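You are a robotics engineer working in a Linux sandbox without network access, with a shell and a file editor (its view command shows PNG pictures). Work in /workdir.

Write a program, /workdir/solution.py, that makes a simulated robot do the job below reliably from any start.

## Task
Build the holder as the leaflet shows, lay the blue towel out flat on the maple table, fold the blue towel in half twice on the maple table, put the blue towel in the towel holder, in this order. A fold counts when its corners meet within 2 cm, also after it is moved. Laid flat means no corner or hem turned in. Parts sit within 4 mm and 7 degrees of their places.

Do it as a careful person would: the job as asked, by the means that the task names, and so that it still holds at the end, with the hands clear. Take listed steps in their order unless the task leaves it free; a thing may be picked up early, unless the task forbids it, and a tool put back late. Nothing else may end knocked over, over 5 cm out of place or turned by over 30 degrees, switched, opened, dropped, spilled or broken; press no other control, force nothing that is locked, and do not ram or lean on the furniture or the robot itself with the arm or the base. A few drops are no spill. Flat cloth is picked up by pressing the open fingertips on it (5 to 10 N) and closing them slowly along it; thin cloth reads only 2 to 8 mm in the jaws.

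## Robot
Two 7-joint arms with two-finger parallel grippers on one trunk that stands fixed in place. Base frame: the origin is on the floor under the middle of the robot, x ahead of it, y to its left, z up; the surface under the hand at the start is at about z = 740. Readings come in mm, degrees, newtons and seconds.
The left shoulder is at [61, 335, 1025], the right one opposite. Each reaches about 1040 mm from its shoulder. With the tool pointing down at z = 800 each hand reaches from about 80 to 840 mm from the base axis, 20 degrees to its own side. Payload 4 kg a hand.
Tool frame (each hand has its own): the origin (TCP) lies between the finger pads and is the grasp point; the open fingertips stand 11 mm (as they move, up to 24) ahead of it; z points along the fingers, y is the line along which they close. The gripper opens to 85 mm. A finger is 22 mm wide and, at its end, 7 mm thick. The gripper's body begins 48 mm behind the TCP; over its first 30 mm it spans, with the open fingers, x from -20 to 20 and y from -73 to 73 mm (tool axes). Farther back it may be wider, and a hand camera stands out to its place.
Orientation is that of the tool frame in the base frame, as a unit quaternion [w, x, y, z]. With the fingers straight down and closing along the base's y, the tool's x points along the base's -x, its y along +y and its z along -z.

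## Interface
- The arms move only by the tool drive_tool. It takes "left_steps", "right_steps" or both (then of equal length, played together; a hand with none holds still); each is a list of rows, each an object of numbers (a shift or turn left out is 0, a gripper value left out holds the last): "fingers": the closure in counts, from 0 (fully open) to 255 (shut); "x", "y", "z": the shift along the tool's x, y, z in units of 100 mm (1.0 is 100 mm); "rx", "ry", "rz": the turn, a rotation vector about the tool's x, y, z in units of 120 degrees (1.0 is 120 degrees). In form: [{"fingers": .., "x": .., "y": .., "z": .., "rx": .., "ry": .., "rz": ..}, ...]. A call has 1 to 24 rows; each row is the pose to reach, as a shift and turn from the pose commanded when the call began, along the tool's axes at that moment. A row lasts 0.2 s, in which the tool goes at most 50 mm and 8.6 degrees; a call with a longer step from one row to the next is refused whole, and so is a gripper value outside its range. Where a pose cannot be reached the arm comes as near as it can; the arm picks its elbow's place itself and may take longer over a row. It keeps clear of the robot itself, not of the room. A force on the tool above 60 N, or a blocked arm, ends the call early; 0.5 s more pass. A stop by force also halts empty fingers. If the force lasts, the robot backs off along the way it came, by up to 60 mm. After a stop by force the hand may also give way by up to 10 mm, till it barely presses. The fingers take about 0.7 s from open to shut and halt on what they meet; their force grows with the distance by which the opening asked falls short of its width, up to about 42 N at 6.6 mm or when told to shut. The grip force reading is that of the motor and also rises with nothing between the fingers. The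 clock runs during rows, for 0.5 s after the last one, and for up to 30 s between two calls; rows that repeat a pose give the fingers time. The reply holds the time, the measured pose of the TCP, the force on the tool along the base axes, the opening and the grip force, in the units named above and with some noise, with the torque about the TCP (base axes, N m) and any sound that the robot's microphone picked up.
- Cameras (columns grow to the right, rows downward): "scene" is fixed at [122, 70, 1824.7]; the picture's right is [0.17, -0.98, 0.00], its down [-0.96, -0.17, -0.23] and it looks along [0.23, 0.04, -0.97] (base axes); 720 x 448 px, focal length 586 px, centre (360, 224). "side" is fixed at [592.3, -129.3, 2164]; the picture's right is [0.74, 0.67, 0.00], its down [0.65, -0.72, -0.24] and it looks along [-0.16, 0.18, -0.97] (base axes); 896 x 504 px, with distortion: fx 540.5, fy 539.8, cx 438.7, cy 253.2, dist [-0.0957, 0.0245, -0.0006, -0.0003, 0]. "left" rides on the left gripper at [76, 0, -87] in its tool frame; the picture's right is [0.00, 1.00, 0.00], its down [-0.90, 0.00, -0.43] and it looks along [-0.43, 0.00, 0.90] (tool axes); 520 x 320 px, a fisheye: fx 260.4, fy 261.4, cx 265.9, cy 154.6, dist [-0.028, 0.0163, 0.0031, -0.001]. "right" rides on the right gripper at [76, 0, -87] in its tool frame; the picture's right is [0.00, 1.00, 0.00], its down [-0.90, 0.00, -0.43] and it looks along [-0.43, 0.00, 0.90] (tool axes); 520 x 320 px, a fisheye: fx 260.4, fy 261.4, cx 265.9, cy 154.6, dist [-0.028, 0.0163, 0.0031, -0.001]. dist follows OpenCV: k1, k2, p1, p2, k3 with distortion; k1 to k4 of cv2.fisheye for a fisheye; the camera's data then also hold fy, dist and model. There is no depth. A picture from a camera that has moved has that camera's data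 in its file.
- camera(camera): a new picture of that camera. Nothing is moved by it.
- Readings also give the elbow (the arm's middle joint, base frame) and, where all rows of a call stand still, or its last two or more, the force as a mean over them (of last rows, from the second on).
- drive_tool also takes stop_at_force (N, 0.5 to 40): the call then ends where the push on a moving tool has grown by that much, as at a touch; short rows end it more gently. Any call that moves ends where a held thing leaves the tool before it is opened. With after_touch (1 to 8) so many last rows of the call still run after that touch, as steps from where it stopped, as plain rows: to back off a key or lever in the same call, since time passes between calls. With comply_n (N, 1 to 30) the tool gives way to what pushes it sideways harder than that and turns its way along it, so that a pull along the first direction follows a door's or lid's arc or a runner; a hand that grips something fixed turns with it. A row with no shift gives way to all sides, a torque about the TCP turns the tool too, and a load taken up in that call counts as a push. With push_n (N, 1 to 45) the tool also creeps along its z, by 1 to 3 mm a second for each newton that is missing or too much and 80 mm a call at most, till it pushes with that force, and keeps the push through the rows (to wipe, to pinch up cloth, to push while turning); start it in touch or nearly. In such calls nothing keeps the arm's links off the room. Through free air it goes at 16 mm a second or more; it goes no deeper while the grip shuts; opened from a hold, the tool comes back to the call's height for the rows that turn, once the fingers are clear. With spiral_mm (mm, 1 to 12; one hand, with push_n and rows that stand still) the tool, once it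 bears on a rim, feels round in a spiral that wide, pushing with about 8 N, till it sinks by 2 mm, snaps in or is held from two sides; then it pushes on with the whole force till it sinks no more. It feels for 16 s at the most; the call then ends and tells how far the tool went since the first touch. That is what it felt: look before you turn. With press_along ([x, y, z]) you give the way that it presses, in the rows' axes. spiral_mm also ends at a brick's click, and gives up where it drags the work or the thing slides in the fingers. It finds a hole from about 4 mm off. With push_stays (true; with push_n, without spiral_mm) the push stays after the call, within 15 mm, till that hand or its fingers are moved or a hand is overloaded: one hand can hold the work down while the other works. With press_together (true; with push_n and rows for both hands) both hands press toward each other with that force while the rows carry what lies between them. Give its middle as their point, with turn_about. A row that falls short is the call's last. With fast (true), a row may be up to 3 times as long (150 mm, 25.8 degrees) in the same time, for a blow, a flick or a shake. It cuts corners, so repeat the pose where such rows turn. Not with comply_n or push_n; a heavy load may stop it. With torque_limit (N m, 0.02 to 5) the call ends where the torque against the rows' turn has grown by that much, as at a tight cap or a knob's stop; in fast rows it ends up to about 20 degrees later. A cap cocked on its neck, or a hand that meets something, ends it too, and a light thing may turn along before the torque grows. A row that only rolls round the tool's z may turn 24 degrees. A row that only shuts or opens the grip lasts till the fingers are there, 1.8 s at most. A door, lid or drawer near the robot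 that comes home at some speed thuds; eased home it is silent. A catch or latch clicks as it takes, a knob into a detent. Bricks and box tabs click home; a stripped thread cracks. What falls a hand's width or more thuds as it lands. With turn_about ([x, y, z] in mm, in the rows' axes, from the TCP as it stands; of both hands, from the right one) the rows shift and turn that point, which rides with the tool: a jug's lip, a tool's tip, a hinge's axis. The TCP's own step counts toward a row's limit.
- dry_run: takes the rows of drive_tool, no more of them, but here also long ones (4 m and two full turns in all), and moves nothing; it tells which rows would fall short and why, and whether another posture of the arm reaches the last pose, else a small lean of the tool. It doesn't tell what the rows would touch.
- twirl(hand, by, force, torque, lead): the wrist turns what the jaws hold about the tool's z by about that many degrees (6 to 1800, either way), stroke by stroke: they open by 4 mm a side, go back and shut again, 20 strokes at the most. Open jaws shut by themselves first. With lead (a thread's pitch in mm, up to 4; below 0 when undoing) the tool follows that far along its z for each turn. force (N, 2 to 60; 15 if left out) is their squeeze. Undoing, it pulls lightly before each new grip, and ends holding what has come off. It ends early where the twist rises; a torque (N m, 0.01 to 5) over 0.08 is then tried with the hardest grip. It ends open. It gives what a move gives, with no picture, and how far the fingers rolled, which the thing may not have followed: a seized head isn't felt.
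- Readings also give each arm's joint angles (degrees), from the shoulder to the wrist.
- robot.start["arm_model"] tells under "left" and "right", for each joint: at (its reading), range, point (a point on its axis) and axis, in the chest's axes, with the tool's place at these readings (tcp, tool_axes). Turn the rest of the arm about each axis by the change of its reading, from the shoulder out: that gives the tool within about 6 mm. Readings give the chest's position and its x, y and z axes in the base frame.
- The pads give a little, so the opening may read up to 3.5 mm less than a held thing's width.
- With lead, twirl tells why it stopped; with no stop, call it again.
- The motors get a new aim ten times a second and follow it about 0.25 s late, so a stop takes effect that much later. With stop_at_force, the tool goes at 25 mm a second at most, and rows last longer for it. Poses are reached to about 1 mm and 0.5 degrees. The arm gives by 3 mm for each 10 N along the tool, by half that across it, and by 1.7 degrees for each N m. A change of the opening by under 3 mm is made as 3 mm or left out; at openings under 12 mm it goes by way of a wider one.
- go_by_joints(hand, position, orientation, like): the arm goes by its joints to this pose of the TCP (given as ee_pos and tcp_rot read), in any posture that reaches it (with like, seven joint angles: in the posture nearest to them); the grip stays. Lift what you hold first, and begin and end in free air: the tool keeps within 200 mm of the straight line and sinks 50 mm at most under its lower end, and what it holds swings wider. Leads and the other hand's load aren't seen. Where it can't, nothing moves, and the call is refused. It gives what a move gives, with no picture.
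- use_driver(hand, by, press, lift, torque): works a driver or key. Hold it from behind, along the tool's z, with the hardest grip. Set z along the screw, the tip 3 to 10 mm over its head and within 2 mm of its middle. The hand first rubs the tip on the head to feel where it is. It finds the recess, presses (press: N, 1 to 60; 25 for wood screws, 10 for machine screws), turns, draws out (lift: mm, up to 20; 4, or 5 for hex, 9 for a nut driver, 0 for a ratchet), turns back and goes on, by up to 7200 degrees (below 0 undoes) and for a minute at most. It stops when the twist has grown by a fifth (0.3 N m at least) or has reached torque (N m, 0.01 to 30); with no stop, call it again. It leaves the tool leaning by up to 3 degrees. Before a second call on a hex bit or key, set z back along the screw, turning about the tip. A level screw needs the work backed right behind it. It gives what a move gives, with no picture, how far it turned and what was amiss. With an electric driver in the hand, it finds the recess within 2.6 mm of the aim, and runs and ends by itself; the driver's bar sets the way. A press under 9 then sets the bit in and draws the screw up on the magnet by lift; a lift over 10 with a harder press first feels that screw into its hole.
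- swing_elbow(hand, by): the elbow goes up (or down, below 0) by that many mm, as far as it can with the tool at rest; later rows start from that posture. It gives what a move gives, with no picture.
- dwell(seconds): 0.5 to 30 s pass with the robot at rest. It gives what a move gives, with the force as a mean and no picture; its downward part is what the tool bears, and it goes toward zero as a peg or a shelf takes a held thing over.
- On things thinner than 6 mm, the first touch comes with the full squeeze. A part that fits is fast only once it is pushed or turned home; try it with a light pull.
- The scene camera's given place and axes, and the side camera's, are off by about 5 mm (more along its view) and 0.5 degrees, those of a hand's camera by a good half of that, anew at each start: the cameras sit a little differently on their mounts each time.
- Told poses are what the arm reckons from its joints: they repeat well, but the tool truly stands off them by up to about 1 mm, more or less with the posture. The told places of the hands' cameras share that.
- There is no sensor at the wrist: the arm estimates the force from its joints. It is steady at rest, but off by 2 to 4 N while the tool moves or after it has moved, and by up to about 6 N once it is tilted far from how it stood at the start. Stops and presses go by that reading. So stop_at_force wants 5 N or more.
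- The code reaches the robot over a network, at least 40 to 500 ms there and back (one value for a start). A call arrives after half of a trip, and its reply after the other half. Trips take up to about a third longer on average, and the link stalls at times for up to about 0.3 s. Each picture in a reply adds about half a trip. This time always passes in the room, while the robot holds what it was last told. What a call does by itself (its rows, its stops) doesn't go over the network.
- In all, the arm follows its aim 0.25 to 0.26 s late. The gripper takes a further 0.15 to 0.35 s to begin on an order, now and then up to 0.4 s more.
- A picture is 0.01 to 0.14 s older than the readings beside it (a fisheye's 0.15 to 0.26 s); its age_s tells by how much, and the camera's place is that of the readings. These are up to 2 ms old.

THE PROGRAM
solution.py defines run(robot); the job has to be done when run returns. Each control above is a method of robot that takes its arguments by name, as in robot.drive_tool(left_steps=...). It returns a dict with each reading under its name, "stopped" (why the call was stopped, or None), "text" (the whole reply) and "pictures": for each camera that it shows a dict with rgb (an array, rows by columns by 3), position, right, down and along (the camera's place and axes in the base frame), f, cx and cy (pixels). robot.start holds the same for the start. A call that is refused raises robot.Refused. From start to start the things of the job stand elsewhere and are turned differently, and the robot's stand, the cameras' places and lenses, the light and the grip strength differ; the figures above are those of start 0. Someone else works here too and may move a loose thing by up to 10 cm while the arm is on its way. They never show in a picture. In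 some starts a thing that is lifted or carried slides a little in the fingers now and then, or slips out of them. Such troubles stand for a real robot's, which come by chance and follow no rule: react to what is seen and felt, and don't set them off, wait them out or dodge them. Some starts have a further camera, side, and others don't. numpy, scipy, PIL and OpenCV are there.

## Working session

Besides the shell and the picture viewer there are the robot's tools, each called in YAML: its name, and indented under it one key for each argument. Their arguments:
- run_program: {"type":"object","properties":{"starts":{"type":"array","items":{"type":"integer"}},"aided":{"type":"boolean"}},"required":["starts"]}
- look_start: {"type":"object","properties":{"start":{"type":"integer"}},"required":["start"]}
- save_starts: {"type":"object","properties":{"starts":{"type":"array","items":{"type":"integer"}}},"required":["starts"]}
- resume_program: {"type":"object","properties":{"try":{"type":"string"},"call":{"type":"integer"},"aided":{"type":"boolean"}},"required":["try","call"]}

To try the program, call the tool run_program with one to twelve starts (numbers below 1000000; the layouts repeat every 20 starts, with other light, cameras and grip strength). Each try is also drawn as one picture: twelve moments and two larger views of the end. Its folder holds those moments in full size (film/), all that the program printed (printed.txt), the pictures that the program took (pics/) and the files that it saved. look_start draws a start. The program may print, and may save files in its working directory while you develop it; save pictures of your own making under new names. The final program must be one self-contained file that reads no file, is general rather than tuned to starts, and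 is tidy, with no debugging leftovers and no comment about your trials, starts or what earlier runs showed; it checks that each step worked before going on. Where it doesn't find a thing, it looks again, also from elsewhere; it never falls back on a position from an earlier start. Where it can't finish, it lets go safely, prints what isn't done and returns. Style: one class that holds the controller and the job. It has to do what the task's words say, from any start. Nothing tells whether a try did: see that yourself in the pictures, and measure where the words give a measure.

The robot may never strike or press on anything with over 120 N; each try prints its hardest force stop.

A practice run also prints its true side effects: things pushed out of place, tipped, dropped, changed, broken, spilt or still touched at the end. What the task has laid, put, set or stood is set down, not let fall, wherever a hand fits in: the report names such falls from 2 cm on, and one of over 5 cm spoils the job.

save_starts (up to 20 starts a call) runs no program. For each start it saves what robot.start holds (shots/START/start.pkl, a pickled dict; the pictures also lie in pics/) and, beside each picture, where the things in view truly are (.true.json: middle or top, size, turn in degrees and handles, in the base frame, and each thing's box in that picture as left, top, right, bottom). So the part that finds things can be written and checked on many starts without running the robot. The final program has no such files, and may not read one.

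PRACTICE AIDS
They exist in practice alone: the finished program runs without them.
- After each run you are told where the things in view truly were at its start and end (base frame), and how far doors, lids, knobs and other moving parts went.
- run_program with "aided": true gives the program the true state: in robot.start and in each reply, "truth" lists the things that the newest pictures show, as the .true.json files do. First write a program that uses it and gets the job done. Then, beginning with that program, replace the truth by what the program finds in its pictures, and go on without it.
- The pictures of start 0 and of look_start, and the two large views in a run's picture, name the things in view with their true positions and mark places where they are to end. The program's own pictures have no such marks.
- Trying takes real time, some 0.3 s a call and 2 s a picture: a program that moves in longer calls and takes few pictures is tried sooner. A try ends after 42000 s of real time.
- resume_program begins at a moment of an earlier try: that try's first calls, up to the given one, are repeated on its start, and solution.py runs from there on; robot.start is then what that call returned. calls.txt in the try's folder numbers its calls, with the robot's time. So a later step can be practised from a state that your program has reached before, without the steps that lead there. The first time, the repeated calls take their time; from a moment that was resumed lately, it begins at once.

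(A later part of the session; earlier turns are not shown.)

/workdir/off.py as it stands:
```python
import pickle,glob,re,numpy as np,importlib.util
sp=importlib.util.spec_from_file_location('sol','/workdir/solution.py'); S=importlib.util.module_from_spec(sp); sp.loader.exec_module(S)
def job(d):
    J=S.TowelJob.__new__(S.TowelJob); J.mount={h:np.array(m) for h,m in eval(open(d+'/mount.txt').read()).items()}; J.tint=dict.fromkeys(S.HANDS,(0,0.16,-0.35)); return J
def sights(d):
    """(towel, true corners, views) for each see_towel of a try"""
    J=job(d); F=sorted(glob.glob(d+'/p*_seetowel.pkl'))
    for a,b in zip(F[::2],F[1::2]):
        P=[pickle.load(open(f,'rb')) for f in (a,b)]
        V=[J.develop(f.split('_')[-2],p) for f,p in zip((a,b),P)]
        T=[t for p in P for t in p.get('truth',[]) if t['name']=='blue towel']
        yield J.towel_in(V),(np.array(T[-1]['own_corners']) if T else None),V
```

```bash
cd /workdir; cat src/c_see.py src/y_dev.py
```

```text
    # ------------------------------------------------------------------ seeing

    def look(self, hand):
        return self.develop(hand, self.robot.camera(camera=hand)['pictures'][hand], self.width(hand))

    def develop(self, hand, picture, width=OPEN):
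        """Turn a hand camera's picture into a view with maps of the materials in it."""
        rgb = picture['rgb'].astype(np.float32)
        view = SimpleNamespace(
            hand=hand, told=np.array(picture['position'], float),
            told_axes=np.array([picture['right'], picture['down'], picture['along']], float).T,
            focal=np.array([picture['f'], picture['fy']]), centre=np.array([picture['cx'], picture['cy']]),
            dist=np.array(picture['dist'], float), grey=cv2.GaussianBlur(rgb.mean(2), (0, 0), 0.7))
        self.aim(view)
        x, y = np.meshgrid(*((np.arange(n) - c) / f for n, c, f in zip(rgb.shape[1::-1], view.centre, view.focal)))
        angle = radius = np.hypot(x, y) + 1e-9
        for _ in range(3):
            angle = radius / np.polyval([*view.dist[::-1], 1], angle ** 2)
        view.rays = np.dstack([x * np.sin(angle) / radius, y * np.sin(angle) / radius, np.cos(angle)])
        if width > OPEN - 5:
            fingers = (y > 0.56) | ((y > 0.12) & (abs(x) > 0.30) & (abs(x) < 0.28 + 1.7 * y))
        else:
            fingers = (abs(x) < 0.1) | ((y > 0.07) & (abs(x) < 0.23)) | (y > 0.27)
        view.free = (~fingers & (radius < 0.97)).astype(np.float32)
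        view.free[[0, 1, -2, -1]] = 0
        red, green, blue = np.moveaxis(np.log(cv2.GaussianBlur(rgb, (0, 0), 0.8) + 4), -1, 0)
        warm, cool = red - green, blue - green
        table = (overhead(view, view.free, TABLE) > 0.99) & (abs(GRID[..., 0] - 390) < 170)
        light, peak, *tones = (overhead(view, image, TABLE)[table]
                               for image in (green, cv2.dilate(rgb.max(2), np.ones((3, 3))), warm, cool))
        maple = (light > np.percentile(light, 80) - 0.35) & (peak < 252) & (tones[1] < -0.15)
        if maple.sum() > self.tint[hand][0]:
            self.tint[hand] = maple.sum(), *(np.median(tone[maple]) for tone in tones)
        warm, cool = warm - self.tint[hand][1], cool - self.tint[hand][2]
        redness = warm + 0.45 * cool        # shadows leave this as it is
        level = np.percentile(view.grey[view.free > 0], 75)
        lit = np.clip((view.grey / level - 0.12) / 0.15, 0, 1)
        view.walnut = np.clip((redness - 0.075) / 0.04, -1, 1) * lit * view.free
        slope = np.hypot(np.hypot(*np.gradient(np.log(view.grey + 0.1 * level))),
                         np.hypot(*np.gradient(np.clip(redness, -0.02, 0.17))) * 5 * lit)
        view.ridge = (slope / np.hypot(cv2.dilate(slope, np.ones((5, 5))), 0.05)) ** 2 * view.free
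        view.blueness = cool - warm         # 0 on the table, 0.4 on white and over 1 on the towel's blue
        striped = cv2.morphologyEx((view.blueness > 0.7).astype(np.uint8), cv2.MORPH_CLOSE, disc(17))
        view.coloured = view.free * ((cv2.dilate(rgb[..., 0], disc(3)) < 250) | (striped > 0))      # glare hides the colour
        return view

    def aim(self, view):
        """Place the view's camera by what is known of its mount."""
        shift, turn = self.mount[view.hand][:3], self.mount[view.hand][3:]
        view.place = view.told + view.told_axes @ shift
        view.axes = view.told_axes @ Rotation.from_rotvec(turn, degrees=True).as_matrix()

    def edges(self, view, thing, others, span):
        """The part's visible outline points, their normals, and how many pixels off the edge is found."""
        points, normals = outline(thing, view.place)
        step = normals * np.linalg.norm(points - view.place, axis=1, keepdims=True) / view.focal[0]
        offsets = np.arange(-span - 1, span + 1.1, 0.5)
        probes = points[:, None] + offsets[:, None] * step[:, None]
        keep = sample(view, view.free, probes).min(1) > 0.99
        for other in others:
            keep &= ~hits(other, view.place, points + 3 * step) & ~hits(other, view.place, points)
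        profile = sample(view, view.grey, probes)
        rise = (profile[:, 2:] - profile[:, :-2]) / (profile.mean(1, keepdims=True) + 15)
        peak = np.argmax((rise * np.exp(-(offsets[1:-1] / span) ** 2 / 2))[:, 1:-1], 1) + 1
        before, top, after = (rise[np.arange(len(rise)), peak + k] for k in (-1, 0, 1))
        found = offsets[peak + 1] + 0.25 * np.clip((after - before) / np.maximum(2 * top - before - after, 1e-6), -2, 2)
        return points[keep], normals[keep], found[keep], np.clip(top[keep] / 0.12, 0, 1) ** 2

    def fit(self, thing, views, others=(), calibrate=False, spans=(9, 6, 4, 3, 2.5, 2.5)):
        """Move the part, and if asked the camera's mount, onto the edges seen. Gives the share that fits."""
        hand, share = views[0].hand, 0.0
        spread = np.array([30, 30, 10, 1, 3, 3, 3, 0.3, 0.3, 0.3])      # part, edge blur, camera shift and turn
        spread[3:] *= 1 if calibrate else 1e-3
        for span in spans:
            rows, found, weights = [], [], []
            for view in views:
                points, normals, offsets, strength = self.edges(view, thing, others, span)
                rays = points - view.place
                gain = normals * view.focal[0] / np.linalg.norm(rays, axis=1, keepdims=True)
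                rows.append(np.column_stack([
                    gain[:, :2], np.radians(np.cross(points - thing.middle, gain)[:, 2]), np.ones(len(gain)),
                    -gain @ view.axes, -np.radians(np.cross(rays, gain)) @ view.axes]))
                found.append(offsets)
                weights.append(strength)
            rows, found, weights = np.vstack(rows), np.concatenate(found), np.concatenate(weights)
            if len(found) < 20:
                return 0.0
            prior = np.concatenate([np.zeros(4), -self.mount[hand] * calibrate])
            error = found
            for width in (span, span / 2, span / 4, span / 4):
                weighted = rows.T * weights / (1 + (error / width) ** 2)
                change = np.linalg.solve(weighted @ rows + np.diag(spread ** -2.0),
                                         weighted @ found + prior * spread ** -2.0)
                error = found - rows @ change
            vars(thing).update(vars(standing(BASE, thing.middle[:2] + change[:2], TABLE, thing.yaw + change[2])))
            if calibrate:
                self.mount[hand] = self.mount[hand] + change[4:]
                for view in views:
                    self.aim(view)
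            share = float(np.mean((abs(error) < 1.2) & (weights > 0.1)))
        return share

    def see_slats(self, views):
        """The loose slats that show in the views."""
        grooves = [standing(GROOVE, local(self.base, 0, side * GROOVE_OFFSET), TABLE + BASE[2] - GROOVE[2], self.base.yaw)
                   for side in (-1, 1)]
        table = standing((600, 1110, 0), (420, self.base.middle[1] + 305), TABLE, 0)
        known = [self.slat_place(name) for name in self.seated]
        sizes, found = [SIDE, SIDE, CROSS][len(known):], []
        while sizes:
            for view in views:
                rays = view.rays @ view.axes.T
                ground = view.place[:2] + rays[..., :2] * (TABLE - view.place[2]) / np.minimum(rays[..., 2:], -0.01)
                on_base, *others = (hits(thing, view.place, view.place + rays)
                                    for thing in (self.base, *grooves, *known, *found))
                new = view.free * inside(table, ground) * ~np.any(others, 0)
                plain = sum(cv2.erode(new * region, np.ones((5, 5))) for region in (on_base, ~on_base))
                maps = np.dstack([np.where(on_base, 0.5, view.walnut) * new, (view.ridge - 0.3) * plain])
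                view.unexplained = cv2.GaussianBlur(maps.astype(np.float32), (0, 0), 0.6)
            score, slat = best_slat(sizes, views)
            self.say(slat and f'  see{len(views)} {score:.2f} {slat.size[0]} {slat.middle} {slat.yaw:.0f} up{slat.axes[:, 2] * 10}' or 'none', [])
            if score < 0.3:
                break
            slat.score = score
            found.append(slat)
            sizes.remove(slat.size)
        return found

    def towel_in(self, views, z=TABLE + 2, faint=0.2):
        """The towel's outline and top views of what all views agree on at this height; None if it does not show.

        What is less blue than faint counts as cloth only between its stripes.
        """
        tones = [np.where(overhead(view, view.coloured, z) > 0.99, overhead(view, view.blueness, z), np.nan) for view in views]
        low, high = (np.nan_to_num(extreme.reduce(tones)) for extreme in (np.fmin, np.fmax))
        pale = np.clip((low - faint) / 0.1, 0, 1)
        near = cv2.dilate((high > 0.8).astype(np.uint8), disc(23))
        striped = cv2.morphologyEx((low > 0.7).astype(np.uint8), cv2.MORPH_CLOSE, disc(11))
        _, labels = cv2.connectedComponents(near * (pale > 0.5) | striped)
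        areas = np.bincount(labels[high > 0.8], minlength=2)[1:]
        if areas.max() * CELL ** 2 < 5000:
            return None
        cloth = (labels == areas.argmax() + 1) & (low > 0.35 * cv2.dilate(low, disc(5)))
        cloth = cv2.morphologyEx(cloth.astype(np.uint8), cv2.MORPH_CLOSE, disc(9))
        shape = max(cv2.findContours(cloth, cv2.RETR_EXTERNAL, cv2.CHAIN_APPROX_NONE)[0], key=len)
        outline = GRID[shape[:, 0, 1], shape[:, 0, 0]]
        corners, stray, gaps = four_sides(outline)
        return SimpleNamespace(
            blue=np.clip((low - 0.55) / 0.3, 0, 1), white=pale * np.clip((1 - high) / 0.3, 0, 1), cloth=cloth,
            other=(pale > 0.5) & (near == 0), outline=outline, corners=corners, stray=stray, gaps=gaps,
            sides=np.linalg.norm(corners - np.roll(corners, -1, 0), axis=1), middle=GRID[cloth > 0].mean(0),
            share=cloth.sum() * CELL ** 2 / np.prod(TOWEL))


import pickle, time, sys
np.set_printoptions(precision=1, suppress=True, linewidth=200)
class Spy:
    def __init__(s, robot):
        s.r = robot; s.Refused = robot.Refused; s.start = robot.start; s.n = 0; s.calls = 0; s.truth = robot.start.get('truth'); s.T = time.time(); s.last = None
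        if 'left_ee_pos' not in s.start or 'chest position' not in s.start: s.start = s.dwell(seconds=0.5)
    def camera(s, camera):
        r = s.r.camera(camera=camera); s.n += 1; s.calls += 1; c = dict(r['pictures'][camera])
        if 'truth' in r: c['truth'] = s.truth = r['truth']
        c['reading'] = s.last and {k: v for k, v in s.last.items() if k not in ('pictures', 'text', 'arm_model', 'truth')}
        pickle.dump(c, open(f'p{s.n:03d}_{camera}_{sys._getframe(2).f_code.co_name.replace("_", "")}.pkl', 'wb')); return r
    def __getattr__(s, name):
        def f(**k):
            r = getattr(s.r, name)(**k); s.calls += 1
            if 'left_ee_pos' in r: s.last = r
            with open('log.txt', 'a') as o: o.write(f"#{s.calls} {sys._getframe(1).f_code.co_name} { {a: b for a, b in k.items() if 'steps' not in a} } {r['text']}\n")
            return r
        return f
class Dev(TowelJob):
    def say(s, tag, hs=HANDS):
        r = s.reading
        with open('say.txt', 'a') as o: print(tag, f"#{s.robot.calls} t{r['clock']:.0f}({time.time()-s.robot.T:.0f})", (r['stopped'] or '')[:7], *[f"{h[0]}: {s.tip(h)} F{r[h+'_contact_force']} w{r[h+'_grip_width']}" for h in hs], file=o)
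    inject = 0; rng = None
    def play(s, paths, widths=None, **k):
        h = next(iter(paths))
        if s.inject and h in s.held and s.held[h] > 2 and not k and not widths and len(paths[h]) > 4:
            s.rng = s.rng or np.random.default_rng(int(s.robot.start['left_ee_pos'][0] * 1000 + s.robot.start['pictures']['left']['f'] * 100))
            if s.rng.random() < 0.3:
                s.inject -= 1; i = int(s.rng.integers(2, len(paths[h]))); w = s.held.pop(h) + 6
                TowelJob.play(s, {h: paths[h][:i + 1]}, {h: [0] * (i - 1) + [w + 12] * 2}); s.say('INJECT', [h]); s.held = {}
                raise InterruptedError(s.tip(h)[:2])
        return TowelJob.play(s, paths, widths, **k)
    def true(s, name, cam=None):
        if cam: s.robot.camera(cam)
        return [t for t in s.robot.truth if t['name'] == name]
    def layout(s):
        B = s.true('slat board')[0]['centre']
        L = [(360,461),(397,461),(392,469),(395,462),(367,467),(367,461),(390,461),(380,465),(380,415),(371,460),(369,470),(405,469),(380,468),(364,569),(359,466),(409,411),(384,466),(372,567),(396,462),(385,520)]
        return int(np.argmin(np.linalg.norm(np.array(L) - B[:2], axis=1)))
    def towel_in(s, views, *a):
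        t = TowelJob.towel_in(s, views, *a); T = s.true('blue towel') if s.robot.truth else []
        m = f'SEE p{s.robot.n} ' + (f'stray {t.stray:.0f} gaps {t.gaps.round()} sides {t.sides.round()} mid {t.middle.round()}' if t else 'none')
        if T:
            C = np.array(T[0]['own_corners']); d = lambda i, j: round(float(np.linalg.norm(C[i] - C[j])))
            m += f" | open {T[0]['lies_open']} top {T[0]['top_z']:.0f} L {d(0,3)} {d(1,2)} S {d(0,1)} {d(2,3)} D {d(0,2)} {d(1,3)} {(C - [0,0,740]).astype(int).tolist()}".replace(', ', ',')
        s.say(m, []); return t
    def cn(s, tag='', cam='scene'):
        r = s.robot.r.camera(camera=cam); T = [t for t in r['truth'] if t['name'] == 'blue towel']
        if not T: s.say(tag + ' unseen', []); return None
        C = np.array(T[0]['own_corners']); d = lambda i, j: round(float(np.linalg.norm(C[i] - C[j])))
        s.say(f"{tag} open {T[0]['lies_open']} top {T[0]['top_z']:.0f} L {d(0,3)} {d(1,2)} S {d(0,1)} {d(2,3)} D {d(0,2)} {d(1,3)} {(C - [0,0,740]).astype(int).tolist()}".replace(', ', ','), []); return C
    def load(s, mounts):
        s.mount = {h: np.array(m) for h, m in mounts.items()}; s.calibrated = set(HANDS); s.robot.truth = s.robot.r.camera(camera='scene')['truth']
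        B = [t for t in s.true('towel holder') if 'centre' in t][0]; s.base = standing(BASE, B['centre'][:2], TABLE, B['yaw'] + 90)
```

```bash
cd /workdir; cat src/d_build.py
```

```text
    # ------------------------------------------------------------------ building the holder

    def slat_place(self, name):
        """Where a slat belongs on the base as last seen."""
        base, top = self.base, TABLE + BASE[2]
        if name == 'cross':
            return standing(CROSS, local(base, NOTCH_OFFSET), top, base.yaw + 90)
        return standing(SIDE, local(base, 0, GROOVE_OFFSET if name == 'left' else -GROOVE_OFFSET), top - GROOVE[2], base.yaw)

    def see_base(self, views):
        """Find the base in the views, and with it the mount of a camera not yet calibrated. True if it was found."""
        view = views[-1]
        guesses = [(self.base.middle[:2], self.base.yaw)] if self.base else []
        for xy, yaw in chain(guesses, oblongs(overhead(view, view.walnut, TABLE + BASE[2]), BASE, 20, 0.4)):
            known, mount = self.base, self.mount[view.hand]
            self.base = standing(BASE, xy, TABLE, yaw)
            slats = [self.slat_place(name) for name in self.seated]
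            if self.fit(self.base, views, slats, view.hand not in self.calibrated, (9, 9, 9, 6, 6, 4, 3, 2.5, 2.5)) > 0.7:
                return True
            self.base, self.mount[view.hand] = known, mount
            for other in views:
                self.aim(other)
        return False

    def find_base(self, hand, yaw=None):
        """Look for the base where it was, then from higher up along the table."""
        places = [(np.array([380.0, y]), 1180) for y in (-200, -50, -350, 150)]
        self.use(hand)
        for xy, height in ([(self.base.middle[:2], 1060)] if self.base else []) + places:
            for _ in range(2):
                self.travel({hand: self.vantage(hand, xy, height, yaw)}, widths={} if self.held else {hand: OPEN}, hold=1)
                if not self.see_base([self.look(hand)]):
                    break
                if height < 1100 and np.linalg.norm(self.base.middle[:2] - xy) < 30:
                    return
                xy, height = self.base.middle[:2], 1060
        raise RuntimeError('the base of the holder was not found')

    def calibrate(self, hand):
        """Learn how the hand's camera sits from views of the base with the hand turned and shifted."""
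        for _ in range(3):
            self.find_base(hand)
            views = []
            for yaw, across in ((-260, 0), (-180, 80), (-180, -80), (-100, 0)):
                aim = self.vantage(hand, local(self.base, 0, across), 1035, self.base.yaw + yaw)
                if self.reaches(hand, aim):
                    with suppress(RuntimeError):
                        self.travel({hand: aim}, hold=1)
                        views.append(self.look(hand))
            if len(views) > 1 and self.see_base(views):
                self.calibrated.add(hand)
                return
        raise RuntimeError('a camera could not be calibrated')

    def inspect(self, slat):
        """Three views across a slat, from the hand that is nearer to it."""
        hand, xy = 'left' if slat.middle[1] > 0 else 'right', slat.middle[:2]
        self.use(hand)
        yaw = wrap(slat.yaw - 90, self.easy_yaw(hand, xy), 180)
        views = []
        for slant in (-21, 0, 21):
            self.travel({hand: self.vantage(hand, xy, 1030, yaw, slant, 14)}, widths={hand: OPEN}, hold=1)
            views.append(self.look(hand))
        return views

    def find_slat(self, size, near):
        """Look for a slat of this size near a place, then all along the table. Gives it and the others seen."""
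        for spot in (near, *(np.array([380.0, y]) for y in (500, 300, 100, -100, -300))):
            hand = 'left' if spot[1] > 0 else 'right'
            self.use(hand)
            self.travel({hand: self.vantage(hand, spot, 1150, -180)}, widths={hand: OPEN}, hold=1)
            slats = self.see_slats([self.look(hand)]) or [standing(size, spot, TABLE, 0)]
            guess = min(slats, key=lambda slat: np.linalg.norm(slat.middle[:2] - spot))
            for _ in range(3):
                slats = self.see_slats(self.inspect(guess))
                slat = min((slat for slat in slats if slat.size == size), default=None,
                           key=lambda slat: np.linalg.norm(slat.middle[:2] - near) - 400 * slat.score)
                if slat is None:
                    break
                if np.linalg.norm((slat.middle - guess.middle)[:2]) < 45 and abs(wrap(slat.yaw - guess.yaw, 0, 180)) < 20:
                    return slat, [other for other in slats if other is not slat]
                guess = slat
        raise RuntimeError('a slat was not found')

    def stand(self, size):
        """Where on the base the left hand leaves a slat for the right one."""
        return standing(size, local(self.base, 0, 50), TABLE + BASE[2], self.base.yaw)

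    def plan(self, hand, slat, name, along=0.0):
        """The most upright grip on the slat's faces with which the hand brings it to its seat, else to the stand."""
        goals = [(name, False)] + [(name, True)] * (name == 'cross') if (hand, name) != ('left', 'right') else []
        for goals in (goals, [('stand', False)] * (hand == 'left')):
            for pitch, yaw, (goal, turned) in product(sorted(range(-36, 29, 2), key=abs), (-180, 0), goals):
                plan = SimpleNamespace(grip=pose([along, 0, slat.size[2] / 2 - BITE], yaw, pitch), size=slat.size,
                                       goal=goal, turned=turned)
                tilts = (-6, 6) if goal in HANDS else (0,)
                aims = [self.holding(hand, thing, plan.grip) + pose([0, 0, up], 0, tilt)
                        for thing, some in ((slat, (0,)), (self.target(plan), tilts))
                        for up, tilt in product((-5, max(0, CARRY - foot(thing))), some)]
                if all(self.reaches(hand, aim, 5) and abs(self.posture(hand, aim)[0] - 180 - aim[3]) < 162 for aim in aims):
                    return plan
        return None

    def target(self, plan):
        seat = self.stand(plan.size) if plan.goal == 'stand' else self.slat_place(plan.goal)
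        return standing(seat.size, seat.middle[:2], foot(seat), seat.yaw + 180 * plan.turned)

    def grasp(self, hand, thing, grip, width, depth):
        """Move in along the fingers and close on a slat that is this wide. True if the hand has it."""
        aim = self.holding(hand, thing, grip)
        back = pose(-frame(*aim[3:])[:, 2], 0)
        self.travel({hand: aim + (depth + 14) * back}, widths={hand: min(width + 14, OPEN)})
        if not self.go({hand: aim}, step=8, stop_at_force=10):
            self.go({hand: self.at[hand] + 3 * back})
        if np.linalg.norm(self.at[hand][:3] - aim[:3]) < 8:
            self.grip([hand], 0)
            if abs(self.width(hand) - width) < 4.5:
                self.held[hand] = width - 6
                return True
        self.let_go(hand, width)
        return False

    def let_go(self, hand, width=SIDE[1]):
        self.grip([hand], min(width + 14, OPEN))
        self.shift([hand], -(BITE + 25) * self.axes(hand)[:, 2], step=25)

    def lift(self, hand, thing):
        """Raise a grasped slat to where it clears the others and the towel."""
        self.shift([hand], [0, 0, CARRY + 25 - foot(thing)], step=14, ease=True)

    def crowding(self, slat, others):
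        """The direction in which a lying slat has to move for the fingers to fit beside it, if any."""
        across = heading(slat.yaw + 90)
        for side, other in product((1, -1), others):
            beside = slat.middle[:2] + side * np.outer(np.arange(0, slat.size[2] / 2 + 42, 4), across)
            if other.axes[2, 2] > 0.7 and inside(other, beside, 6).any():
                return -side * across
        return None

    def nudge(self, hand, slat, toward):
        """Press on the slat, on its upper edge if it stands steeply, and drag it."""
        steep = abs(slat.axes[2, 2]) > 0.6
        spot = slat.middle + slat.axes @ (np.sign(slat.axes[2]) * slat.size / 2 * [0, 1, steep])
        aim = pose(spot + [*(4 * toward * steep), 0], wrap(slat.yaw, self.easy_yaw(hand, spot), 180))
        self.travel({hand: aim + pose([0, 0, 20], 0)}, widths={hand: 0})
        self.go({hand: aim - pose([0, 0, 10], 0)}, step=4, stop_at_force=6)
        self.shift([hand], [*(toward * (70 if steep else 45)), 0], step=3, push_n=8 if steep else 12)
        self.shift([hand], [0, 0, 40])

    def turn_upright(self, giver, taker, slat, name, end):
        """Pick a lying slat up by its edges and pass it to the other hand. Gives that hand's plan."""
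        side, face = 1 if taker == 'left' else -1, np.sign(slat.axes[2, 1])
        meeting = standing(slat.size, (410, self.base.middle[1] + 215), CARRY,
                           20 * side + 90 * (1 + face * side), 0, 45 * face)
        depth = 4 + drawn_back(slat.size[2])
        for along, pitch, yaw in product((32 * end, -32 * end), sorted(range(-20, 21, 4), key=abs), (-180, 0)):
            edges = pose([along, -face * depth, 0], yaw, pitch, -90 * face * np.cos(np.radians(yaw)))
            plan = self.plan(taker, meeting, name, -along)
            if plan and all(self.reaches(giver, self.holding(giver, thing, edges), -35) for thing in (slat, meeting)):
                break
        else:
            return None
        if not self.grasp(giver, slat, edges, slat.size[2], depth):
            return None
        self.lift(giver, slat)
        self.go({giver: self.holding(giver, meeting, edges)}, step=30, ease=True)
        taken = self.grasp(taker, meeting, plan.grip, SIDE[1], BITE + 25)
        if not taken:
            self.go({giver: self.holding(giver, standing(slat.size, meeting.middle[:2], TABLE - 2, meeting.yaw, 0, 90 * face), edges)},
                    step=8, stop_at_force=9)
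        self.let_go(giver, slat.size[2])
        self.use(taker)
        return plan if taken else None

    def approach(self, hand, plan):
        """Carry the held slat to the base, and see where the base is now."""
        over = standing(plan.size, local(self.base, 45, 135), CARRY, self.target(plan).yaw)
        for _ in range(2):
            self.untangle(hand)
            if self.go({hand: self.holding(hand, over, plan.grip)}, step=35, ease=True, hold=1):
                break
        if not self.see_base([self.look(hand)]):
            self.find_base(hand, self.at[hand][3])
        self.say(f'base {self.base.middle[:2]} {self.base.yaw:.2f}', [hand])

    def seat_slat(self, hand, plan):
        """Lower the held slat into its place by feel. True if it is there."""
        seat = self.target(plan)
        depth = rim = {'cross': 48.0, 'stand': 0.0}.get(plan.goal, GROOVE[2])

        def aim(along, across, height, tilt=0.0):
            xy = local(seat, along + seat.size[2] / 2 * np.sin(np.radians(tilt)), across)
            return self.holding(hand, standing(seat.size, xy, foot(seat) + rim + height, seat.yaw, tilt), plan.grip)

        def lower(along, across=0.0, end=-depth - 3):
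            """Come down at this offset till the slat bears, and tell how far under the rim that is."""
            self.go({hand: aim(along, across, end)}, step=4, stop_at_force=9)
            return aim(0, 0, 0)[2] - self.tip(hand)[2]

        def hop(sunk, along):
            self.play({hand: [self.at[hand] + pose([0, 0, 2], 0), aim(along, 0, 2 - sunk)]})
            return lower(along)

        if plan.goal == 'stand':
            self.go({hand: aim(0, 0, 30)}, step=30, ease=True)
            lower(0, 0, -12)
            return True
        aside = 17 * np.sign((self.base.middle - seat.middle)[:2] @ heading(seat.yaw + 90))
        for lead, wide in ((1, 3.5), (-1, 5.0), (1, 7.0), (-1, 9.0)):
            self.go({hand: aim(7 * lead, aside, 30)}, step=30, ease=True)
            # Setting the slat down beside its seat levels it in the fingers and gives the rim's height.
            rim -= lower(7 * lead, aside, -14)
            self.say(f'rim {rim:.1f}', [hand])
            self.shift([hand], [0, 0, 4])
            sweep = np.interp(np.arange(15), [0, 7, 12, 14], [-wide, wide, -wide, 0])
            if plan.goal == 'cross':
                self.play({hand: [aim(7 * lead, -wide, 3), *(aim(7 * lead, across, -3.5) for across in sweep)]})
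                sunk = lower(7 * lead)
                self.say(f'swept {sunk:.1f}', [hand])
                if 4 < sunk < 19:       # only one end is in its notch
                    self.play({hand: [aim(7 * lead, 1.5 * across, -sunk - 3.5) for across in sweep]})
                    sunk = lower(7 * lead)
                    self.say(f'swept again {sunk:.1f}', [hand])
                offsets = SEARCH if sunk > 16 else ()
            else:
                back, tilt = -lead * 3 * wide, lead * 6
                self.play({hand: [aim(back, -wide, 3, tilt), *(aim(back, across, -3.5, tilt) for across in sweep),
                                  aim(back, 0, -8, tilt), aim(back / 2, 0, -8, tilt), aim(0, 0, -8, tilt),
                                  aim(lead, 0, -8, tilt / 2)]})
                sunk = lower(lead)
                self.say(f'swept {sunk:.1f}', [hand])
                offsets = lead * np.arange(3.5, 14, 2.5) if sunk > 3 else ()
            for along in offsets:
                if sunk < depth - 2.5:
                    sunk = hop(sunk, along)
                    self.say(f'hop {along} {sunk:.1f}', [hand])
            if sunk >= depth - 2.5:
                return True
            self.shift([hand], [0, 0, 2 * max(sunk, 0) + 12], step=10)
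            self.approach(hand, plan)
            seat = self.target(plan)
        self.go({hand: aim(0, aside, 30)}, step=30, ease=True)
        lower(0, aside, -14)
        return False

    def sits(self, hand, name):
        """Whether the slat's upper edge is felt at its proper height near both ends."""
        seat = self.slat_place(name)
        for along in (-65, 65):
            xy = local(seat, along)
            aim = self.footing(hand, xy, wrap(seat.yaw, self.at[hand][3], 180), 0, foot(seat) + seat.size[2])
            self.go({hand: aim + pose([0, 0, 20], 0)}, widths={hand: 0}, hold=2)
            self.go({hand: aim - pose([0, 0, 8], 0)}, step=3, stop_at_force=8)
            self.press([hand], 12)
            off = self.tip(hand)[2] - aim[2]
            self.say(f'top {name} {off:.1f}', [hand])
            self.shift([hand], [0, 0, 25])
            if not -8 < off < 3.5:
                return False
        return True

    def pick_slat(self, name, slat, others, misses):
        """Take the slat as it stands or lies, or else move it to lie better. Gives the hand that has it and its plan."""
        hand, other = ('left', 'right') if slat.middle[1] > 120 else ('right', 'left')
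        on_base = inside(self.base, slat.middle[:2])
        away = self.crowding(slat, others + [self.slat_place(seated) for seated in self.seated])
        self.use(hand)
        if slat.axes[2, 2] > 0.96 and misses % 3 < 2:
            plan = self.plan(hand, slat, name)
            if not plan or not self.grasp(hand, slat, plan.grip, SIDE[1], BITE):
                return hand, None
            if on_base and slat.size == SIDE:
                self.shift([hand], [0, 0, TABLE + BASE[2] + 30 - foot(slat)], step=14, ease=True)
            else:
                self.lift(hand, slat)
                self.approach(hand, plan)
            return hand, plan
        if abs(slat.axes[2, 2]) < 0.6 and away is None and misses % 3 < 2:
            plan = self.turn_upright(hand, other, slat, name, (-1) ** misses)
            if plan:
                self.approach(other, plan)
            return other, plan
        rising = slat.axes[:2, 2] * np.sign(slat.axes[2, 2])
        if away is None and 0.1 < abs(slat.axes[2, 2]) < 0.98:
            away = -unit(rising)
        elif away is None:
            away = heading(wrap(slat.yaw, 0, 180) - 90 * np.sign(slat.middle[1] - self.base.middle[1] - 200))
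        self.nudge(hand, slat, away)
        return hand, None

    def install(self, name):
        """Bring a slat to its seat, wherever it stands or has fallen."""
        size, near, misses, passed = self.slat_place(name).size, np.array([380.0, 540.0]), 0, False
        for _ in range(16):
            if passed or inside(self.base, near, 40):
                self.find_base('right')
            slat, others = (self.stand(size), []) if passed else self.find_slat(size, near)
            misses = misses + 1 if np.linalg.norm(slat.middle[:2] - near) < 6 and not passed else 0
            near, passed = slat.middle[:2], False
            try:
                hand, plan = self.pick_slat(name, slat, others, misses)
                if plan:
                    there = self.seat_slat(hand, plan)
                    near, misses, passed = self.tip(hand)[:2], -1, plan.goal == 'stand'
                    self.let_go(hand)
                    if there and not passed and self.sits(hand, name):
                        return self.seated.append(name)
            except InterruptedError as slip:
                near, misses = slip.args[0], -1
                self.say('SLIPPED')
                self.set_down()
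        raise RuntimeError('a slat did not go into its place')

    def build_holder(self):
        for hand in ('right', 'left'):
            self.calibrate(hand)
        for name in ('right', 'left', 'cross'):
            self.install(name)
```

```bash
cd /workdir; ls runs | tail -15; ls runs/090* | head -30; cat nd.py; cat mock.py | head -80; cat sh.py
```

```text
089_start421
089_start422
089_start423
090_start444
090_start445
090_start446
090_start447
090_start448
090_start449
090_start450
090_start451
090_start452
090_start453
090_start454
090_start455
runs/090_start444:
V.txt
calls.txt
film
film.png
log.txt
mount.txt
note.txt
p001_right_findbase.pkl
p002_right_findbase.pkl
p003_right_calibrate.pkl
p004_right_calibrate.pkl
p005_right_calibrate.pkl
p006_right_calibrate.pkl
p007_left_findbase.pkl
p008_left_calibrate.pkl
p009_left_calibrate.pkl
p010_left_calibrate.pkl
p011_left_seetowel.pkl
p012_right_seetowel.pkl
p013_left_seetowel.pkl
p014_right_seetowel.pkl
p015_left_seetowel.pkl
p016_right_seetowel.pkl
p017_left_seetowel.pkl
p018_right_seetowel.pkl
p019_left_cn.pkl
p020_left_seetowel.pkl
p021_right_seetowel.pkl
p022_left_cn.pkl
import sys,glob,numpy as np
run=int(sys.argv[1]); only=sys.argv[2:]
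f=lambda v:','.join(str(int(round(x))) for x in v)
for d in sorted(glob.glob(f'runs/{run:03d}_start*')):
    if only and d[-3:] not in only: continue
    try: N=[eval(l) for l in open(d+'/note.txt')]
    except FileNotFoundError: print(d[-3:],'no notes'); continue
    o=[d[-3:]+' '+open(d+'/V.txt').read().replace("'",'').replace(' ','')]
    for tag,calls,c,w,top,ex in N:
        if tag in('closed','hung','low') or tag[1:] in ('low','over'): continue
        if c is None: o.append(tag+'?'); continue
        c=np.array(c); M=max(np.linalg.norm(a-b) for a in c for b in c); d0=c-c[0]
        if tag in('pic','pre'): continue
        if tag=='var': o.append(str(ex).replace(' ','')); continue
        ex=f' {ex[0]}|{f(ex[1])}' if ex else ''
        if tag=='at1': o.append(f'\n  at1#{calls} D{np.linalg.norm(c[0]-c[2])-np.linalg.norm(c[1]-c[3]):.0f}{ex.split("|")[0]}')
        elif tag=='at2': o.append(f'at2 {f((c[3]-c[0])[:2])}/{f((c[2]-c[1])[:2])}{ex}')
        elif tag[1:]=='closed': o.append(f'w{w[0]}/{w[1]}')
        elif tag[1:]=='hung': o.append(f'h[{f(d0[1:,2])}]')
        elif M<70: o.append(f'\n   {tag}#{calls} M{M:.0f} c1:{f(d0[1,:2])} c2:{f(d0[2,:2])} c3:{f(d0[3,:2])} t{top-740:.0f}{ex}')
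        else: o.append(f'{tag}#{calls}{ex.split("|")[0]}')
    print(*o)
"""Kinematic stand-in for smoke tests: python mock.py layout [layout...]"""
import sys,os,pickle,json,glob,numpy as np,cv2,importlib.util,io,contextlib,traceback
from scipy.spatial.transform import Rotation as Ro
sp=importlib.util.spec_from_file_location('sol','/workdir/solution.py'); S=importlib.util.module_from_spec(sp); sp.loader.exec_module(S)
class Mock:
    class Refused(Exception): pass
    def __init__(s,n):
        st=pickle.load(open(f'/workdir/shots/{n}/start.pkl','rb')); T={}
        for f in glob.glob(f'/workdir/shots/{n}/**/*.true.json',recursive=True):
            j=json.load(open(f))
            for t in (j if isinstance(j,list) else j['things']):
                if 'centre' in t: T[(t['name'],tuple(t['centre']))]=t
        s.T=list(T.values()); s.P={}
        for i,t in enumerate(s.T):
            sz={'towel holder':S.BASE,'side slat':S.SIDE,'cross slat':S.CROSS,'slat board':(290,140,12)}.get(t['name'])
            if sz: s.P[i]=S.standing(sz,t['centre'][:2],752 if sz[1]==10 else 740,t['yaw']+90)
            if t['name']=='towel holder': s.base=s.P[i]
        s.towel=S.standing((392,275,2),(390,[t for t in s.T if t['name']=='blue towel'][0]['centre'][1]),740,88)
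        s.H={h:dict(p=np.array(st[h+'_ee_pos']),R=np.diag([-1.,1,-1]),w=85.,yaw=0.,held=None) for h in S.HANDS}
        for h in S.HANDS: s.H[h]['R']=S.frame(-180); s.H[h]['yaw']=-180.
        s.t=0; s.calls=0; s.pics=0; s.start=s.read(); s.start['truth']=s.truth()
    def truth(s):
        for i,p in s.P.items(): s.T[i]=dict(s.T[i],centre=p.middle.round().tolist(),yaw=p.yaw-90,tilt=0)
        return [dict(t,own_corners=[[0,0,0]]*4,top_z=750) for t in s.T]
    def read(s,stopped=None):
        r={'stopped':stopped,'text':'','clock':s.t,'chest position':[0,0,1025]}
        for h,H in s.H.items():
            sh=np.array([61,335 if h=='left' else -335,1025]); w=H['p']-309*H['R'][:,2]; q=S.bearing(w-sh)-180-H['yaw']
            far=np.linalg.norm(w-sh); lean=np.degrees(np.arccos((w-sh)[2]/far)-np.arccos(np.clip((421**2+far**2-314**2)/(842*far),-1,1)))
            if s.calls>3 and lean<3: print('   MOCK lean',h,round(lean),H['p'].round(),s.calls)
            if s.calls>3 and (abs(q)>178 or not 262<np.linalg.norm(w-sh)<712): print('   MOCK reach',h,round(q),round(np.linalg.norm(w-sh)),H['p'].round())
            r.update({h+'_ee_pos':H['p'].tolist(),h+'_tcp_rot':np.roll(Ro.from_matrix(H['R']).as_quat(),1).tolist(),h+'_grip_width':H['w'],h+'_contact_force':[0,0,0],h+'_elbow':sh.tolist(),h+'_joint angles':[0,20,0,0,0,70]+[q if h=='left' else -q]})
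        return r
    def dwell(s,seconds): s.t+=seconds; return s.read()
    def drive_tool(s,stop_at_force=None,push_n=None,**k):
        stopped=None; s.calls+=1
        for h,H in s.H.items():
            rows=k.get(h+'_steps')
            if not rows: continue
            assert 1<=len(rows)<=24; p0,R0=H['p'].copy(),H['R'].copy()
            for r in rows:
                p=p0+R0@np.array([r['x'],r['y'],r['z']])*100; R=R0@Ro.from_rotvec(np.array([r['rx'],r['ry'],r['rz']])*120,degrees=True).as_matrix()
                if np.linalg.norm(p-H['p'])>50.01*(3 if k.get('fast') else 1) or S.angle_between(R,H['R'])>8.61*(3 if k.get('fast') else 1): raise s.Refused(f'step {np.linalg.norm(p-H["p"])} {S.angle_between(R,H["R"])}')
                H['p'],H['R']=p,R; H['yaw']=S.wrap(Ro.from_matrix(R*[-1,1,-1]).as_euler('ZXY',degrees=True)[0],H['yaw']); tip=p+24*R[:,2]
                if 'fingers' in r:
                    H['w']=85*(1-r['fingers']/255)
                    if H['w']>11: H['held']=None
                    elif H['held'] is None:
                        for P in s.P.values():
                            if P.size[1]==10 and np.linalg.norm((P.middle-tip)[:2])<8 and tip[2]<815: H['held']=(P,tip[2]-P.middle[2]); H['rel']=R.T@P.axes
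                    H['w']=10. if H['held'] else max(H['w'],2.5 if s.towel.size[0]>300 else 5)
                if H['held']:
                    P,dz=H['held']; P.middle=tip-[0,0,dz]; P.axes=R@H['rel']; P.yaw=S.bearing(P.axes[:,0]); d=(P.middle-s.base.middle)@s.base.axes
                    if stop_at_force:
                        floor=(747 if np.hypot(d[0],abs(d[1])-98)<2 else 753 if abs(abs(d[1])-98)<2 else 759) if P.size==S.SIDE else (759 if np.hypot(d[0]-110,d[1])<2 else 783 if abs(d[0]-110)<2 else 807)
                        e=floor-(P.middle[2]-P.size[2]/2)
                        if e>0: H['p'][2]+=e; P.middle[2]+=e; stopped='force'; break
            if h=='right' and abs(H["w"]-23)<0.2 and H['p'][2]<805 and 'fingers' in rows[0] and s.H['left']['p'][2]<805 and abs(s.H["left"]["w"]-23)<0.2:
                m=(s.H['left']['p']+H['p'])[:2]/2; L=s.towel.size[0]
                s.towel=S.standing((275,195,2),m+[0,75],740,0) if L>300 else S.standing((195,137,2),m+[0,55],740,0) if not S.inside(s.base,m) else S.standing((195,137,2),S.local(s.base,-18),760,s.base.yaw)
            tip=H['p']+24*H['R'][:,2]
            if push_n: H['p'][2]+=max([P.middle[2]+P.size[2]/2 for P in s.P.values() if P.size[1]==10 and S.inside(P,tip[:2],3)]+[20*S.inside(s.base,H['p'][:2])+742])-tip[2]
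        s.t+=0.2*max(len(k.get(h+'_steps',[])) for h in S.HANDS)+0.7
        return s.read(stopped)
    def camera(s,camera):
        s.pics+=1
        if camera not in s.H: return {'pictures':{camera:{}},'truth':s.truth()}
        H=s.H[camera]; R=H['R']; A=R@np.array([[0,1,0],[-0.9015,0,-0.4328],[-0.4328,0,0.9015]]).T; o=H['p']+R@[76,0,-87]
        x,y=np.meshgrid((np.arange(520)-260)/260,(np.arange(320)-160)/260); a=np.hypot(x,y)+1e-9; D=np.dstack([x/a*np.sin(a),y/a*np.sin(a),np.cos(a)])@A.T
        at=lambda z:o+D*((z-o[2])/np.minimum(D[...,2],-1e-3))[...,None]
        im=np.zeros((320,520,3))+[215,180,120]; G=at(742); m=S.inside(s.towel,G[...,:2]); im[m]=[60,110,170]
        im[m&(((G[...,:2]-s.towel.middle[:2])@S.heading(s.towel.yaw+90)+120)%39.5<13)]=[215,210,195]
        for P in sorted(s.P.values(),key=lambda P:(P.size[1]==10,-np.linalg.norm(P.middle-o))):
            im[S.hits(P,o,o+D)]=[225,220,205] if P.size[1]==140 else [80,50,32]; G=at(P.middle[2]+P.size[2]/2)[...,:2]
            if P.size[1]!=140: im[S.inside(P,G)]=[150,105,75]
            if P.size==S.SIDE: im[S.inside(S.standing((12,10,1),S.local(P,110),0,P.yaw),G)]=[40,25,15]
            if P.size==S.BASE:
                for sg in (1,-1): im[S.inside(S.standing(S.GROOVE,S.local(P,0,sg*98),0,P.yaw),G)]=[40,22,15]
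        if s.towel.middle[2]>755: im[S.inside(s.towel,at(765)[...,:2])]=[60,110,170]
        return {'truth':s.truth(),'pictures':{camera:dict(rgb=im.astype(np.uint8),position=o,right=A[:,0],down=A[:,1],along=A[:,2],f=260,fy=260,cx=260,cy=160,dist=[0,0,0,0])}}
"""sheet of top views with the chosen hem ends: python sh.py run start:first:last ..."""
from off import *
import cv2,sys
ims=[]
for a in sys.argv[2:]:
    s,k0,k1=a.split(':'); d=f'runs/{int(sys.argv[1]):03d}_start{s}'
    F=sorted(glob.glob(d+'/p*_seetowel.pkl')); J=job(d); say=open(d+'/say.txt').read()
    for k in range(int(k0),min(int(k1)+1,len(F)//2)):
        P=[pickle.load(open(f,'rb')) for f in F[2*k:2*k+2]]; V=[J.develop(h,p) for h,p in zip(('left','right'),P)]
        T=[t for p in P for t in p['truth'] if t['name']=='blue towel'][-1]; c=np.array(T['centre'][:2])
        G=np.stack(np.meshgrid(np.arange(590,200,-1.0),c[1]+np.arange(230,-230,-1.0),indexing='ij'),-1); Q=np.dstack([G,np.full(G.shape[:2],743.)])
        im=S.sample(V[1],P[1]['rgb'],Q); im[:,:230]=S.sample(V[0],P[0]['rgb'],Q)[:,:230]; im=np.ascontiguousarray(im[...,::-1]); px=lambda x,y:(int(c[1]+230-y),int(590-x))
        n=int(F[2*k+1].split('/p')[-1][:3]); blk=say.split(f'SEE p{n} ')[1].split('SEE')[0]
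        m=re.search(r'BEGIN (.)',blk); w=re.findall(r' w([\d.]+)',blk)
        cv2.putText(im,f'{s}.{k} {m and m[1]} {"/".join(w[:2])} {"SLIP" if "SLIP" in blk else ""}',(5,20),0,0.7,(0,0,255),2)
        for i,(x,y,z) in enumerate(T['own_corners']): cv2.circle(im,px(x,y),4,(0,0,255) if z>742.5 else (255,0,255),-1); cv2.putText(im,str(i),px(x+3,y-4),0,0.5,(0,0,0),1)
        for x,y,sc,al in re.findall(r'\[ *(-?\d+)\. +(-?\d+)\.\] ([\d.]+) a(-?\d+)',blk):
            x,y=float(x),float(y); e=np.array([x,y])+50*S.heading(float(al)); cv2.arrowedLine(im,px(x,y),px(*e),(0,255,0),2); cv2.putText(im,sc,px(*e),0,0.5,(0,255,0),2)
        ims.append(im)
ims+=[0*ims[0]]*(-len(ims)%6)
cv2.imwrite('v/h.png',np.vstack([np.hstack(ims[i:i+6]) for i in range(0,len(ims),6)]))
```

```bash
cd /workdir; python nd.py 090 | cut -c1-260
```

```text
444 holder atO#26 37 atO#57 24 
  at1#82 D5 7 at2 -3,2/0,-1 5|275,196,275,196 w6.5/4.0 h[5,8,10] 
   at3#123 M14 c1:5,-4 c2:3,-14 c3:-2,-4 t16 6|197,137,196,141 w6.0/4.5 h[2,5,6] 
   at3#144 M11 c1:5,-7 c2:3,-10 c3:-1,-5 t20 7|197,138,196,141 w6.5/6.0 h[3,6,8] 
   atO#165 M14 c1:4,-5 c2:-1,-14 c3:-2,-7 t22 8|198,138,195,143 atO#187 37 atO#210 21 atO#232 33 atO#257 68 atO#282 45 atO#314 59
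445 half atO#26 41 atO#57 13 
  at1#82 D0 7 at2 0,3/2,2 5|278,196,278,197 atO#102 5 atO#124 8 atO#146 86 atO#171 27 atO#193 37 atS#217 10 
  at1#229 D6 6 at2 -1,-1/3,-2 4|283,195,273,194 w5.6/4.0 h[6,-2,-1] 
   at3#271 M13 c1:-3,7 c2:-2,13 c3:-1,9 t19 5|196,139,196,139 w6.5/4.0 h[4,-4,-1] 
   at4#292 M13 c1:0,6 c2:1,13 c3:2,10 t17 5|197,138,196,140 w4.9/4.0 h[7,-2,-2] 
   4free#312 M16 c1:0,10 c2:-1,16 c3:1,14 t37 
   at5#319 M16 c1:0,10 c2:-1,16 c3:1,14 t37 4|196,126,192,124 
   atF#323 M16 c1:0,10 c2:-1,16 c3:1,14 t37 8|203,148,211,153
446 holder atO#26 38 atO#57 12 
  at1#82 D11 7 at2 -2,2/-3,3 4|278,197,276,195 w5.1/4.0 h[3,3,9] 
   at3#123 M12 c1:6,-5 c2:2,-12 c3:-2,-5 t19 7|198,139,197,140 w6.1/4.5 h[3,5,8] 
   at4#144 M11 c1:4,-5 c2:-1,-11 c3:-1,-5 t20 6|197,139,196,142 w5.1/4.5 h[4,4,8] 
   4free#164 M12 c1:6,-2 c2:4,-11 c3:0,-4 t37 
   at5#171 M12 c1:6,-2 c2:4,-11 c3:0,-4 t37 5|195,137,192,137 
   atF#175 M12 c1:6,-2 c2:4,-11 c3:0,-4 t37 7|211,150,206,154 atO#196 12 atO#218 32 atO#240 24 atO#260 46 atO#282 68 atO#307 32
447 packet atO#29 38 atO#60 16 
  at1#85 D6 6 at2 0,2/2,3 3|276,195,277,194 w5.6/4.0 h[5,8,9] 
   at3#126 M15 c1:6,-7 c2:3,-15 c3:-4,-7 t21 9|194,135,200,143 w5.2/4.3 h[5,9,8] 
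   at4#147 M13 c1:4,-6 c2:2,-12 c3:-2,-6 t21 6|196,138,197,143 
   atO#147 M13 c1:4,-6 c2:2,-12 c3:-2,-6 t21 6|196,138,197,143 atO#169 26 atO#191 14 atS#216 13 atS#228 12 atO#240 11 
  at1#263 D-5 6
448 holder atO#28 42 atO#59 14 
  at1#84 D10 7 at2 2,2/-1,4 4|279,195,275,194 w6.0/3.1 h[6,6,9] 
   at3#126 M13 c1:3,-7 c2:-1,-13 c3:-1,-5 t24 9|195,139,195,141 w6.5/4.4 h[3,4,8] 
   at4#147 M13 c1:4,-4 c2:-3,-12 c3:-1,-6 t23 6|196,139,195,142 w6.0/3.9 h[4,6,8] 
   4free#167 M27 c1:11,-25 c2:-5,-14 c3:-3,-5 t36 
   at5#174 M27 c1:11,-25 c2:-5,-14 c3:-3,-5 t36 6|195,136,191,139 
   atF#178 M27 c1:11,-25 c2:-5,-14 c3:-3,-5 t36 8|212,145,206,153 atO#199 16 atO#228 18 atO#257 16
449 half atO#28 41 atO#59 27 
  at1#84 D9 8 at2 -1,1/0,4 3|278,197,277,194 atO#105 3 atO#127 5 atO#149 22 atO#172 68 atO#201 44 atO#221 79 atO#246 64 atO#269 22
450 holder atO#28 37 atO#59 7 atO#82 12 
  at1#107 D9 4 at2 2,2/0,3 3|278,194,277,193 w5.4/4.1 h[2,5,6] 
   at3#149 M15 c1:3,-4 c2:-1,-15 c3:0,-2 t19 3|197,135,196,139 w6.1/4.8 h[2,5,6] 
   at4#170 M13 c1:-1,-4 c2:-4,-12 c3:-1,-5 t17 7|196,136,198,141 w6.1/4.4 h[1,5,7] 
   4free#190 M13 c1:2,-2 c2:-2,-13 c3:0,-3 t36 
   at5#197 M13 c1:2,-2 c2:-2,-13 c3:0,-3 t36 5|194,137,192,137 
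   atF#202 M13 c1:2,-2 c2:-2,-13 c3:0,-3 t36 6|206,143,203,151 
   atO#223 M58 c1:14,-2 c2:-17,-32 c3:-42,-16 t39 11|147,131,150,143 atO#254 32 atO#285 72
451 packet atO#28 39 atO#60 14 atS#85 17 
  at1#97 D16 6 at2 -2,2/-12,15 3|279,197,277,196 w6.4/4.4 h[15,11,10] 
   at3#138 M24 c1:15,-18 c2:-1,-13 c3:-4,-7 t22 10|199,139,199,140 w6.0/4.8 h[15,9,9] 
   at4#159 M25 c1:16,-19 c2:-3,-14 c3:-3,-8 t23 5|199,139,199,146 
   atO#159 M25 c1:16,-19 c2:-3,-14 c3:-3,-8 t23 5|199,139,199,146 atO#181 35 atO#204 21 atO#226 38 atO#246 15 atO#271 27
452 holder atO#32 38 atO#63 13 
  at1#88 D6 5 at2 2,2/-1,4 2|278,197,277,194 w5.2/4.4 h[5,7,7] 
   at3#129 M14 c1:7,-7 c2:2,-14 c3:-2,-5 t17 9|196,139,199,138 w6.3/4.0 h[4,5,7] 
   at4#150 M12 c1:5,-6 c2:0,-12 c3:-2,-6 t17 5|196,138,199,141 w4.8/4.4 h[3,5,7] 
   4free#170 M15 c1:8,-4 c2:4,-14 c3:0,-3 t36 
   at5#177 M15 c1:8,-4 c2:4,-14 c3:0,-3 t36 5|195,136,194,139 
   atF#181 M15 c1:8,-4 c2:4,-14 c3:0,-3 t36 8|201,148,211,156 atO#202 26 atO#227 19 atO#252 25
453 half atO#28 40 atO#59 30 
  at1#84 D4 8 at2 1,2/3,3 5|274,199,278,193 atO#104 5 at2 -2,1/1,4 3|282,195,272,196 w4.8/3.2 h[2,6,6] 
   at3#146 M17 c1:6,-3 c2:0,-17 c3:-2,-4 t18 4|195,137,198,140 w6.4/3.6 h[1,6,7] 
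   at4#167 M14 c1:4,-2 c2:0,-14 c3:-1,-6 t16 4|196,136,196,142 w4.8/4.0 h[0,5,6] 
   4free#187 M21 c1:3,-3 c2:-6,-20 c3:-1,-5 t36 
   at5#194 M21 c1:3,-3 c2:-6,-20 c3:-1,-5 t36 5|193,137,191,137
454 holder atO#28 36 atO#59 6 atS#84 13 
  at1#96 D11 6 at2 0,2/2,4 3|277,196,281,194 w2.8/3.6 at2 2,-2/4,5 5|278,194,277,198 w3.2/4.0 at2 3,-3/8,7 6|278,193,279,197 w2.4/5.2 atO#174 7 atO#196 39 atO#221 185 atO#242 35 atO#263 98
455 packet atO#28 43 atO#59 9 atS#84 13 
  at1#96 D9 8 at2 1,2/2,2 4|279,197,278,194 w2.8/3.1 at2 5,-3/8,6 8|277,193,280,198 w2.8/3.5 at2 -21,6/30,10 8|275,192,274,194 w3.8/3.8 h[-20,10,9] 
   atO#175 M41 c1:35,19 c2:18,-11 c3:8,-4 t31 16|203,140,201,143 atO#197 25 atS#219 9 
  at1#231 D11 9 at2 11,-14/-1,-1 5|277,197,278,195 w3.8/4.9 h[1,-3,2] 
   at3#273 M25 c1:9,14 c2:8,16 c3:9,15 t20 6|196,139,198,140 w4.5/3.5 h[3,-2,0] 
   at4#294 M19 c1:6,8 c2:6,13 c3:5,12 t17 5|195,139,197,140 
   atO#294 M19 c1:6,8 c2:6,13 c3:5,12 t17 5|195,139,197,140
```

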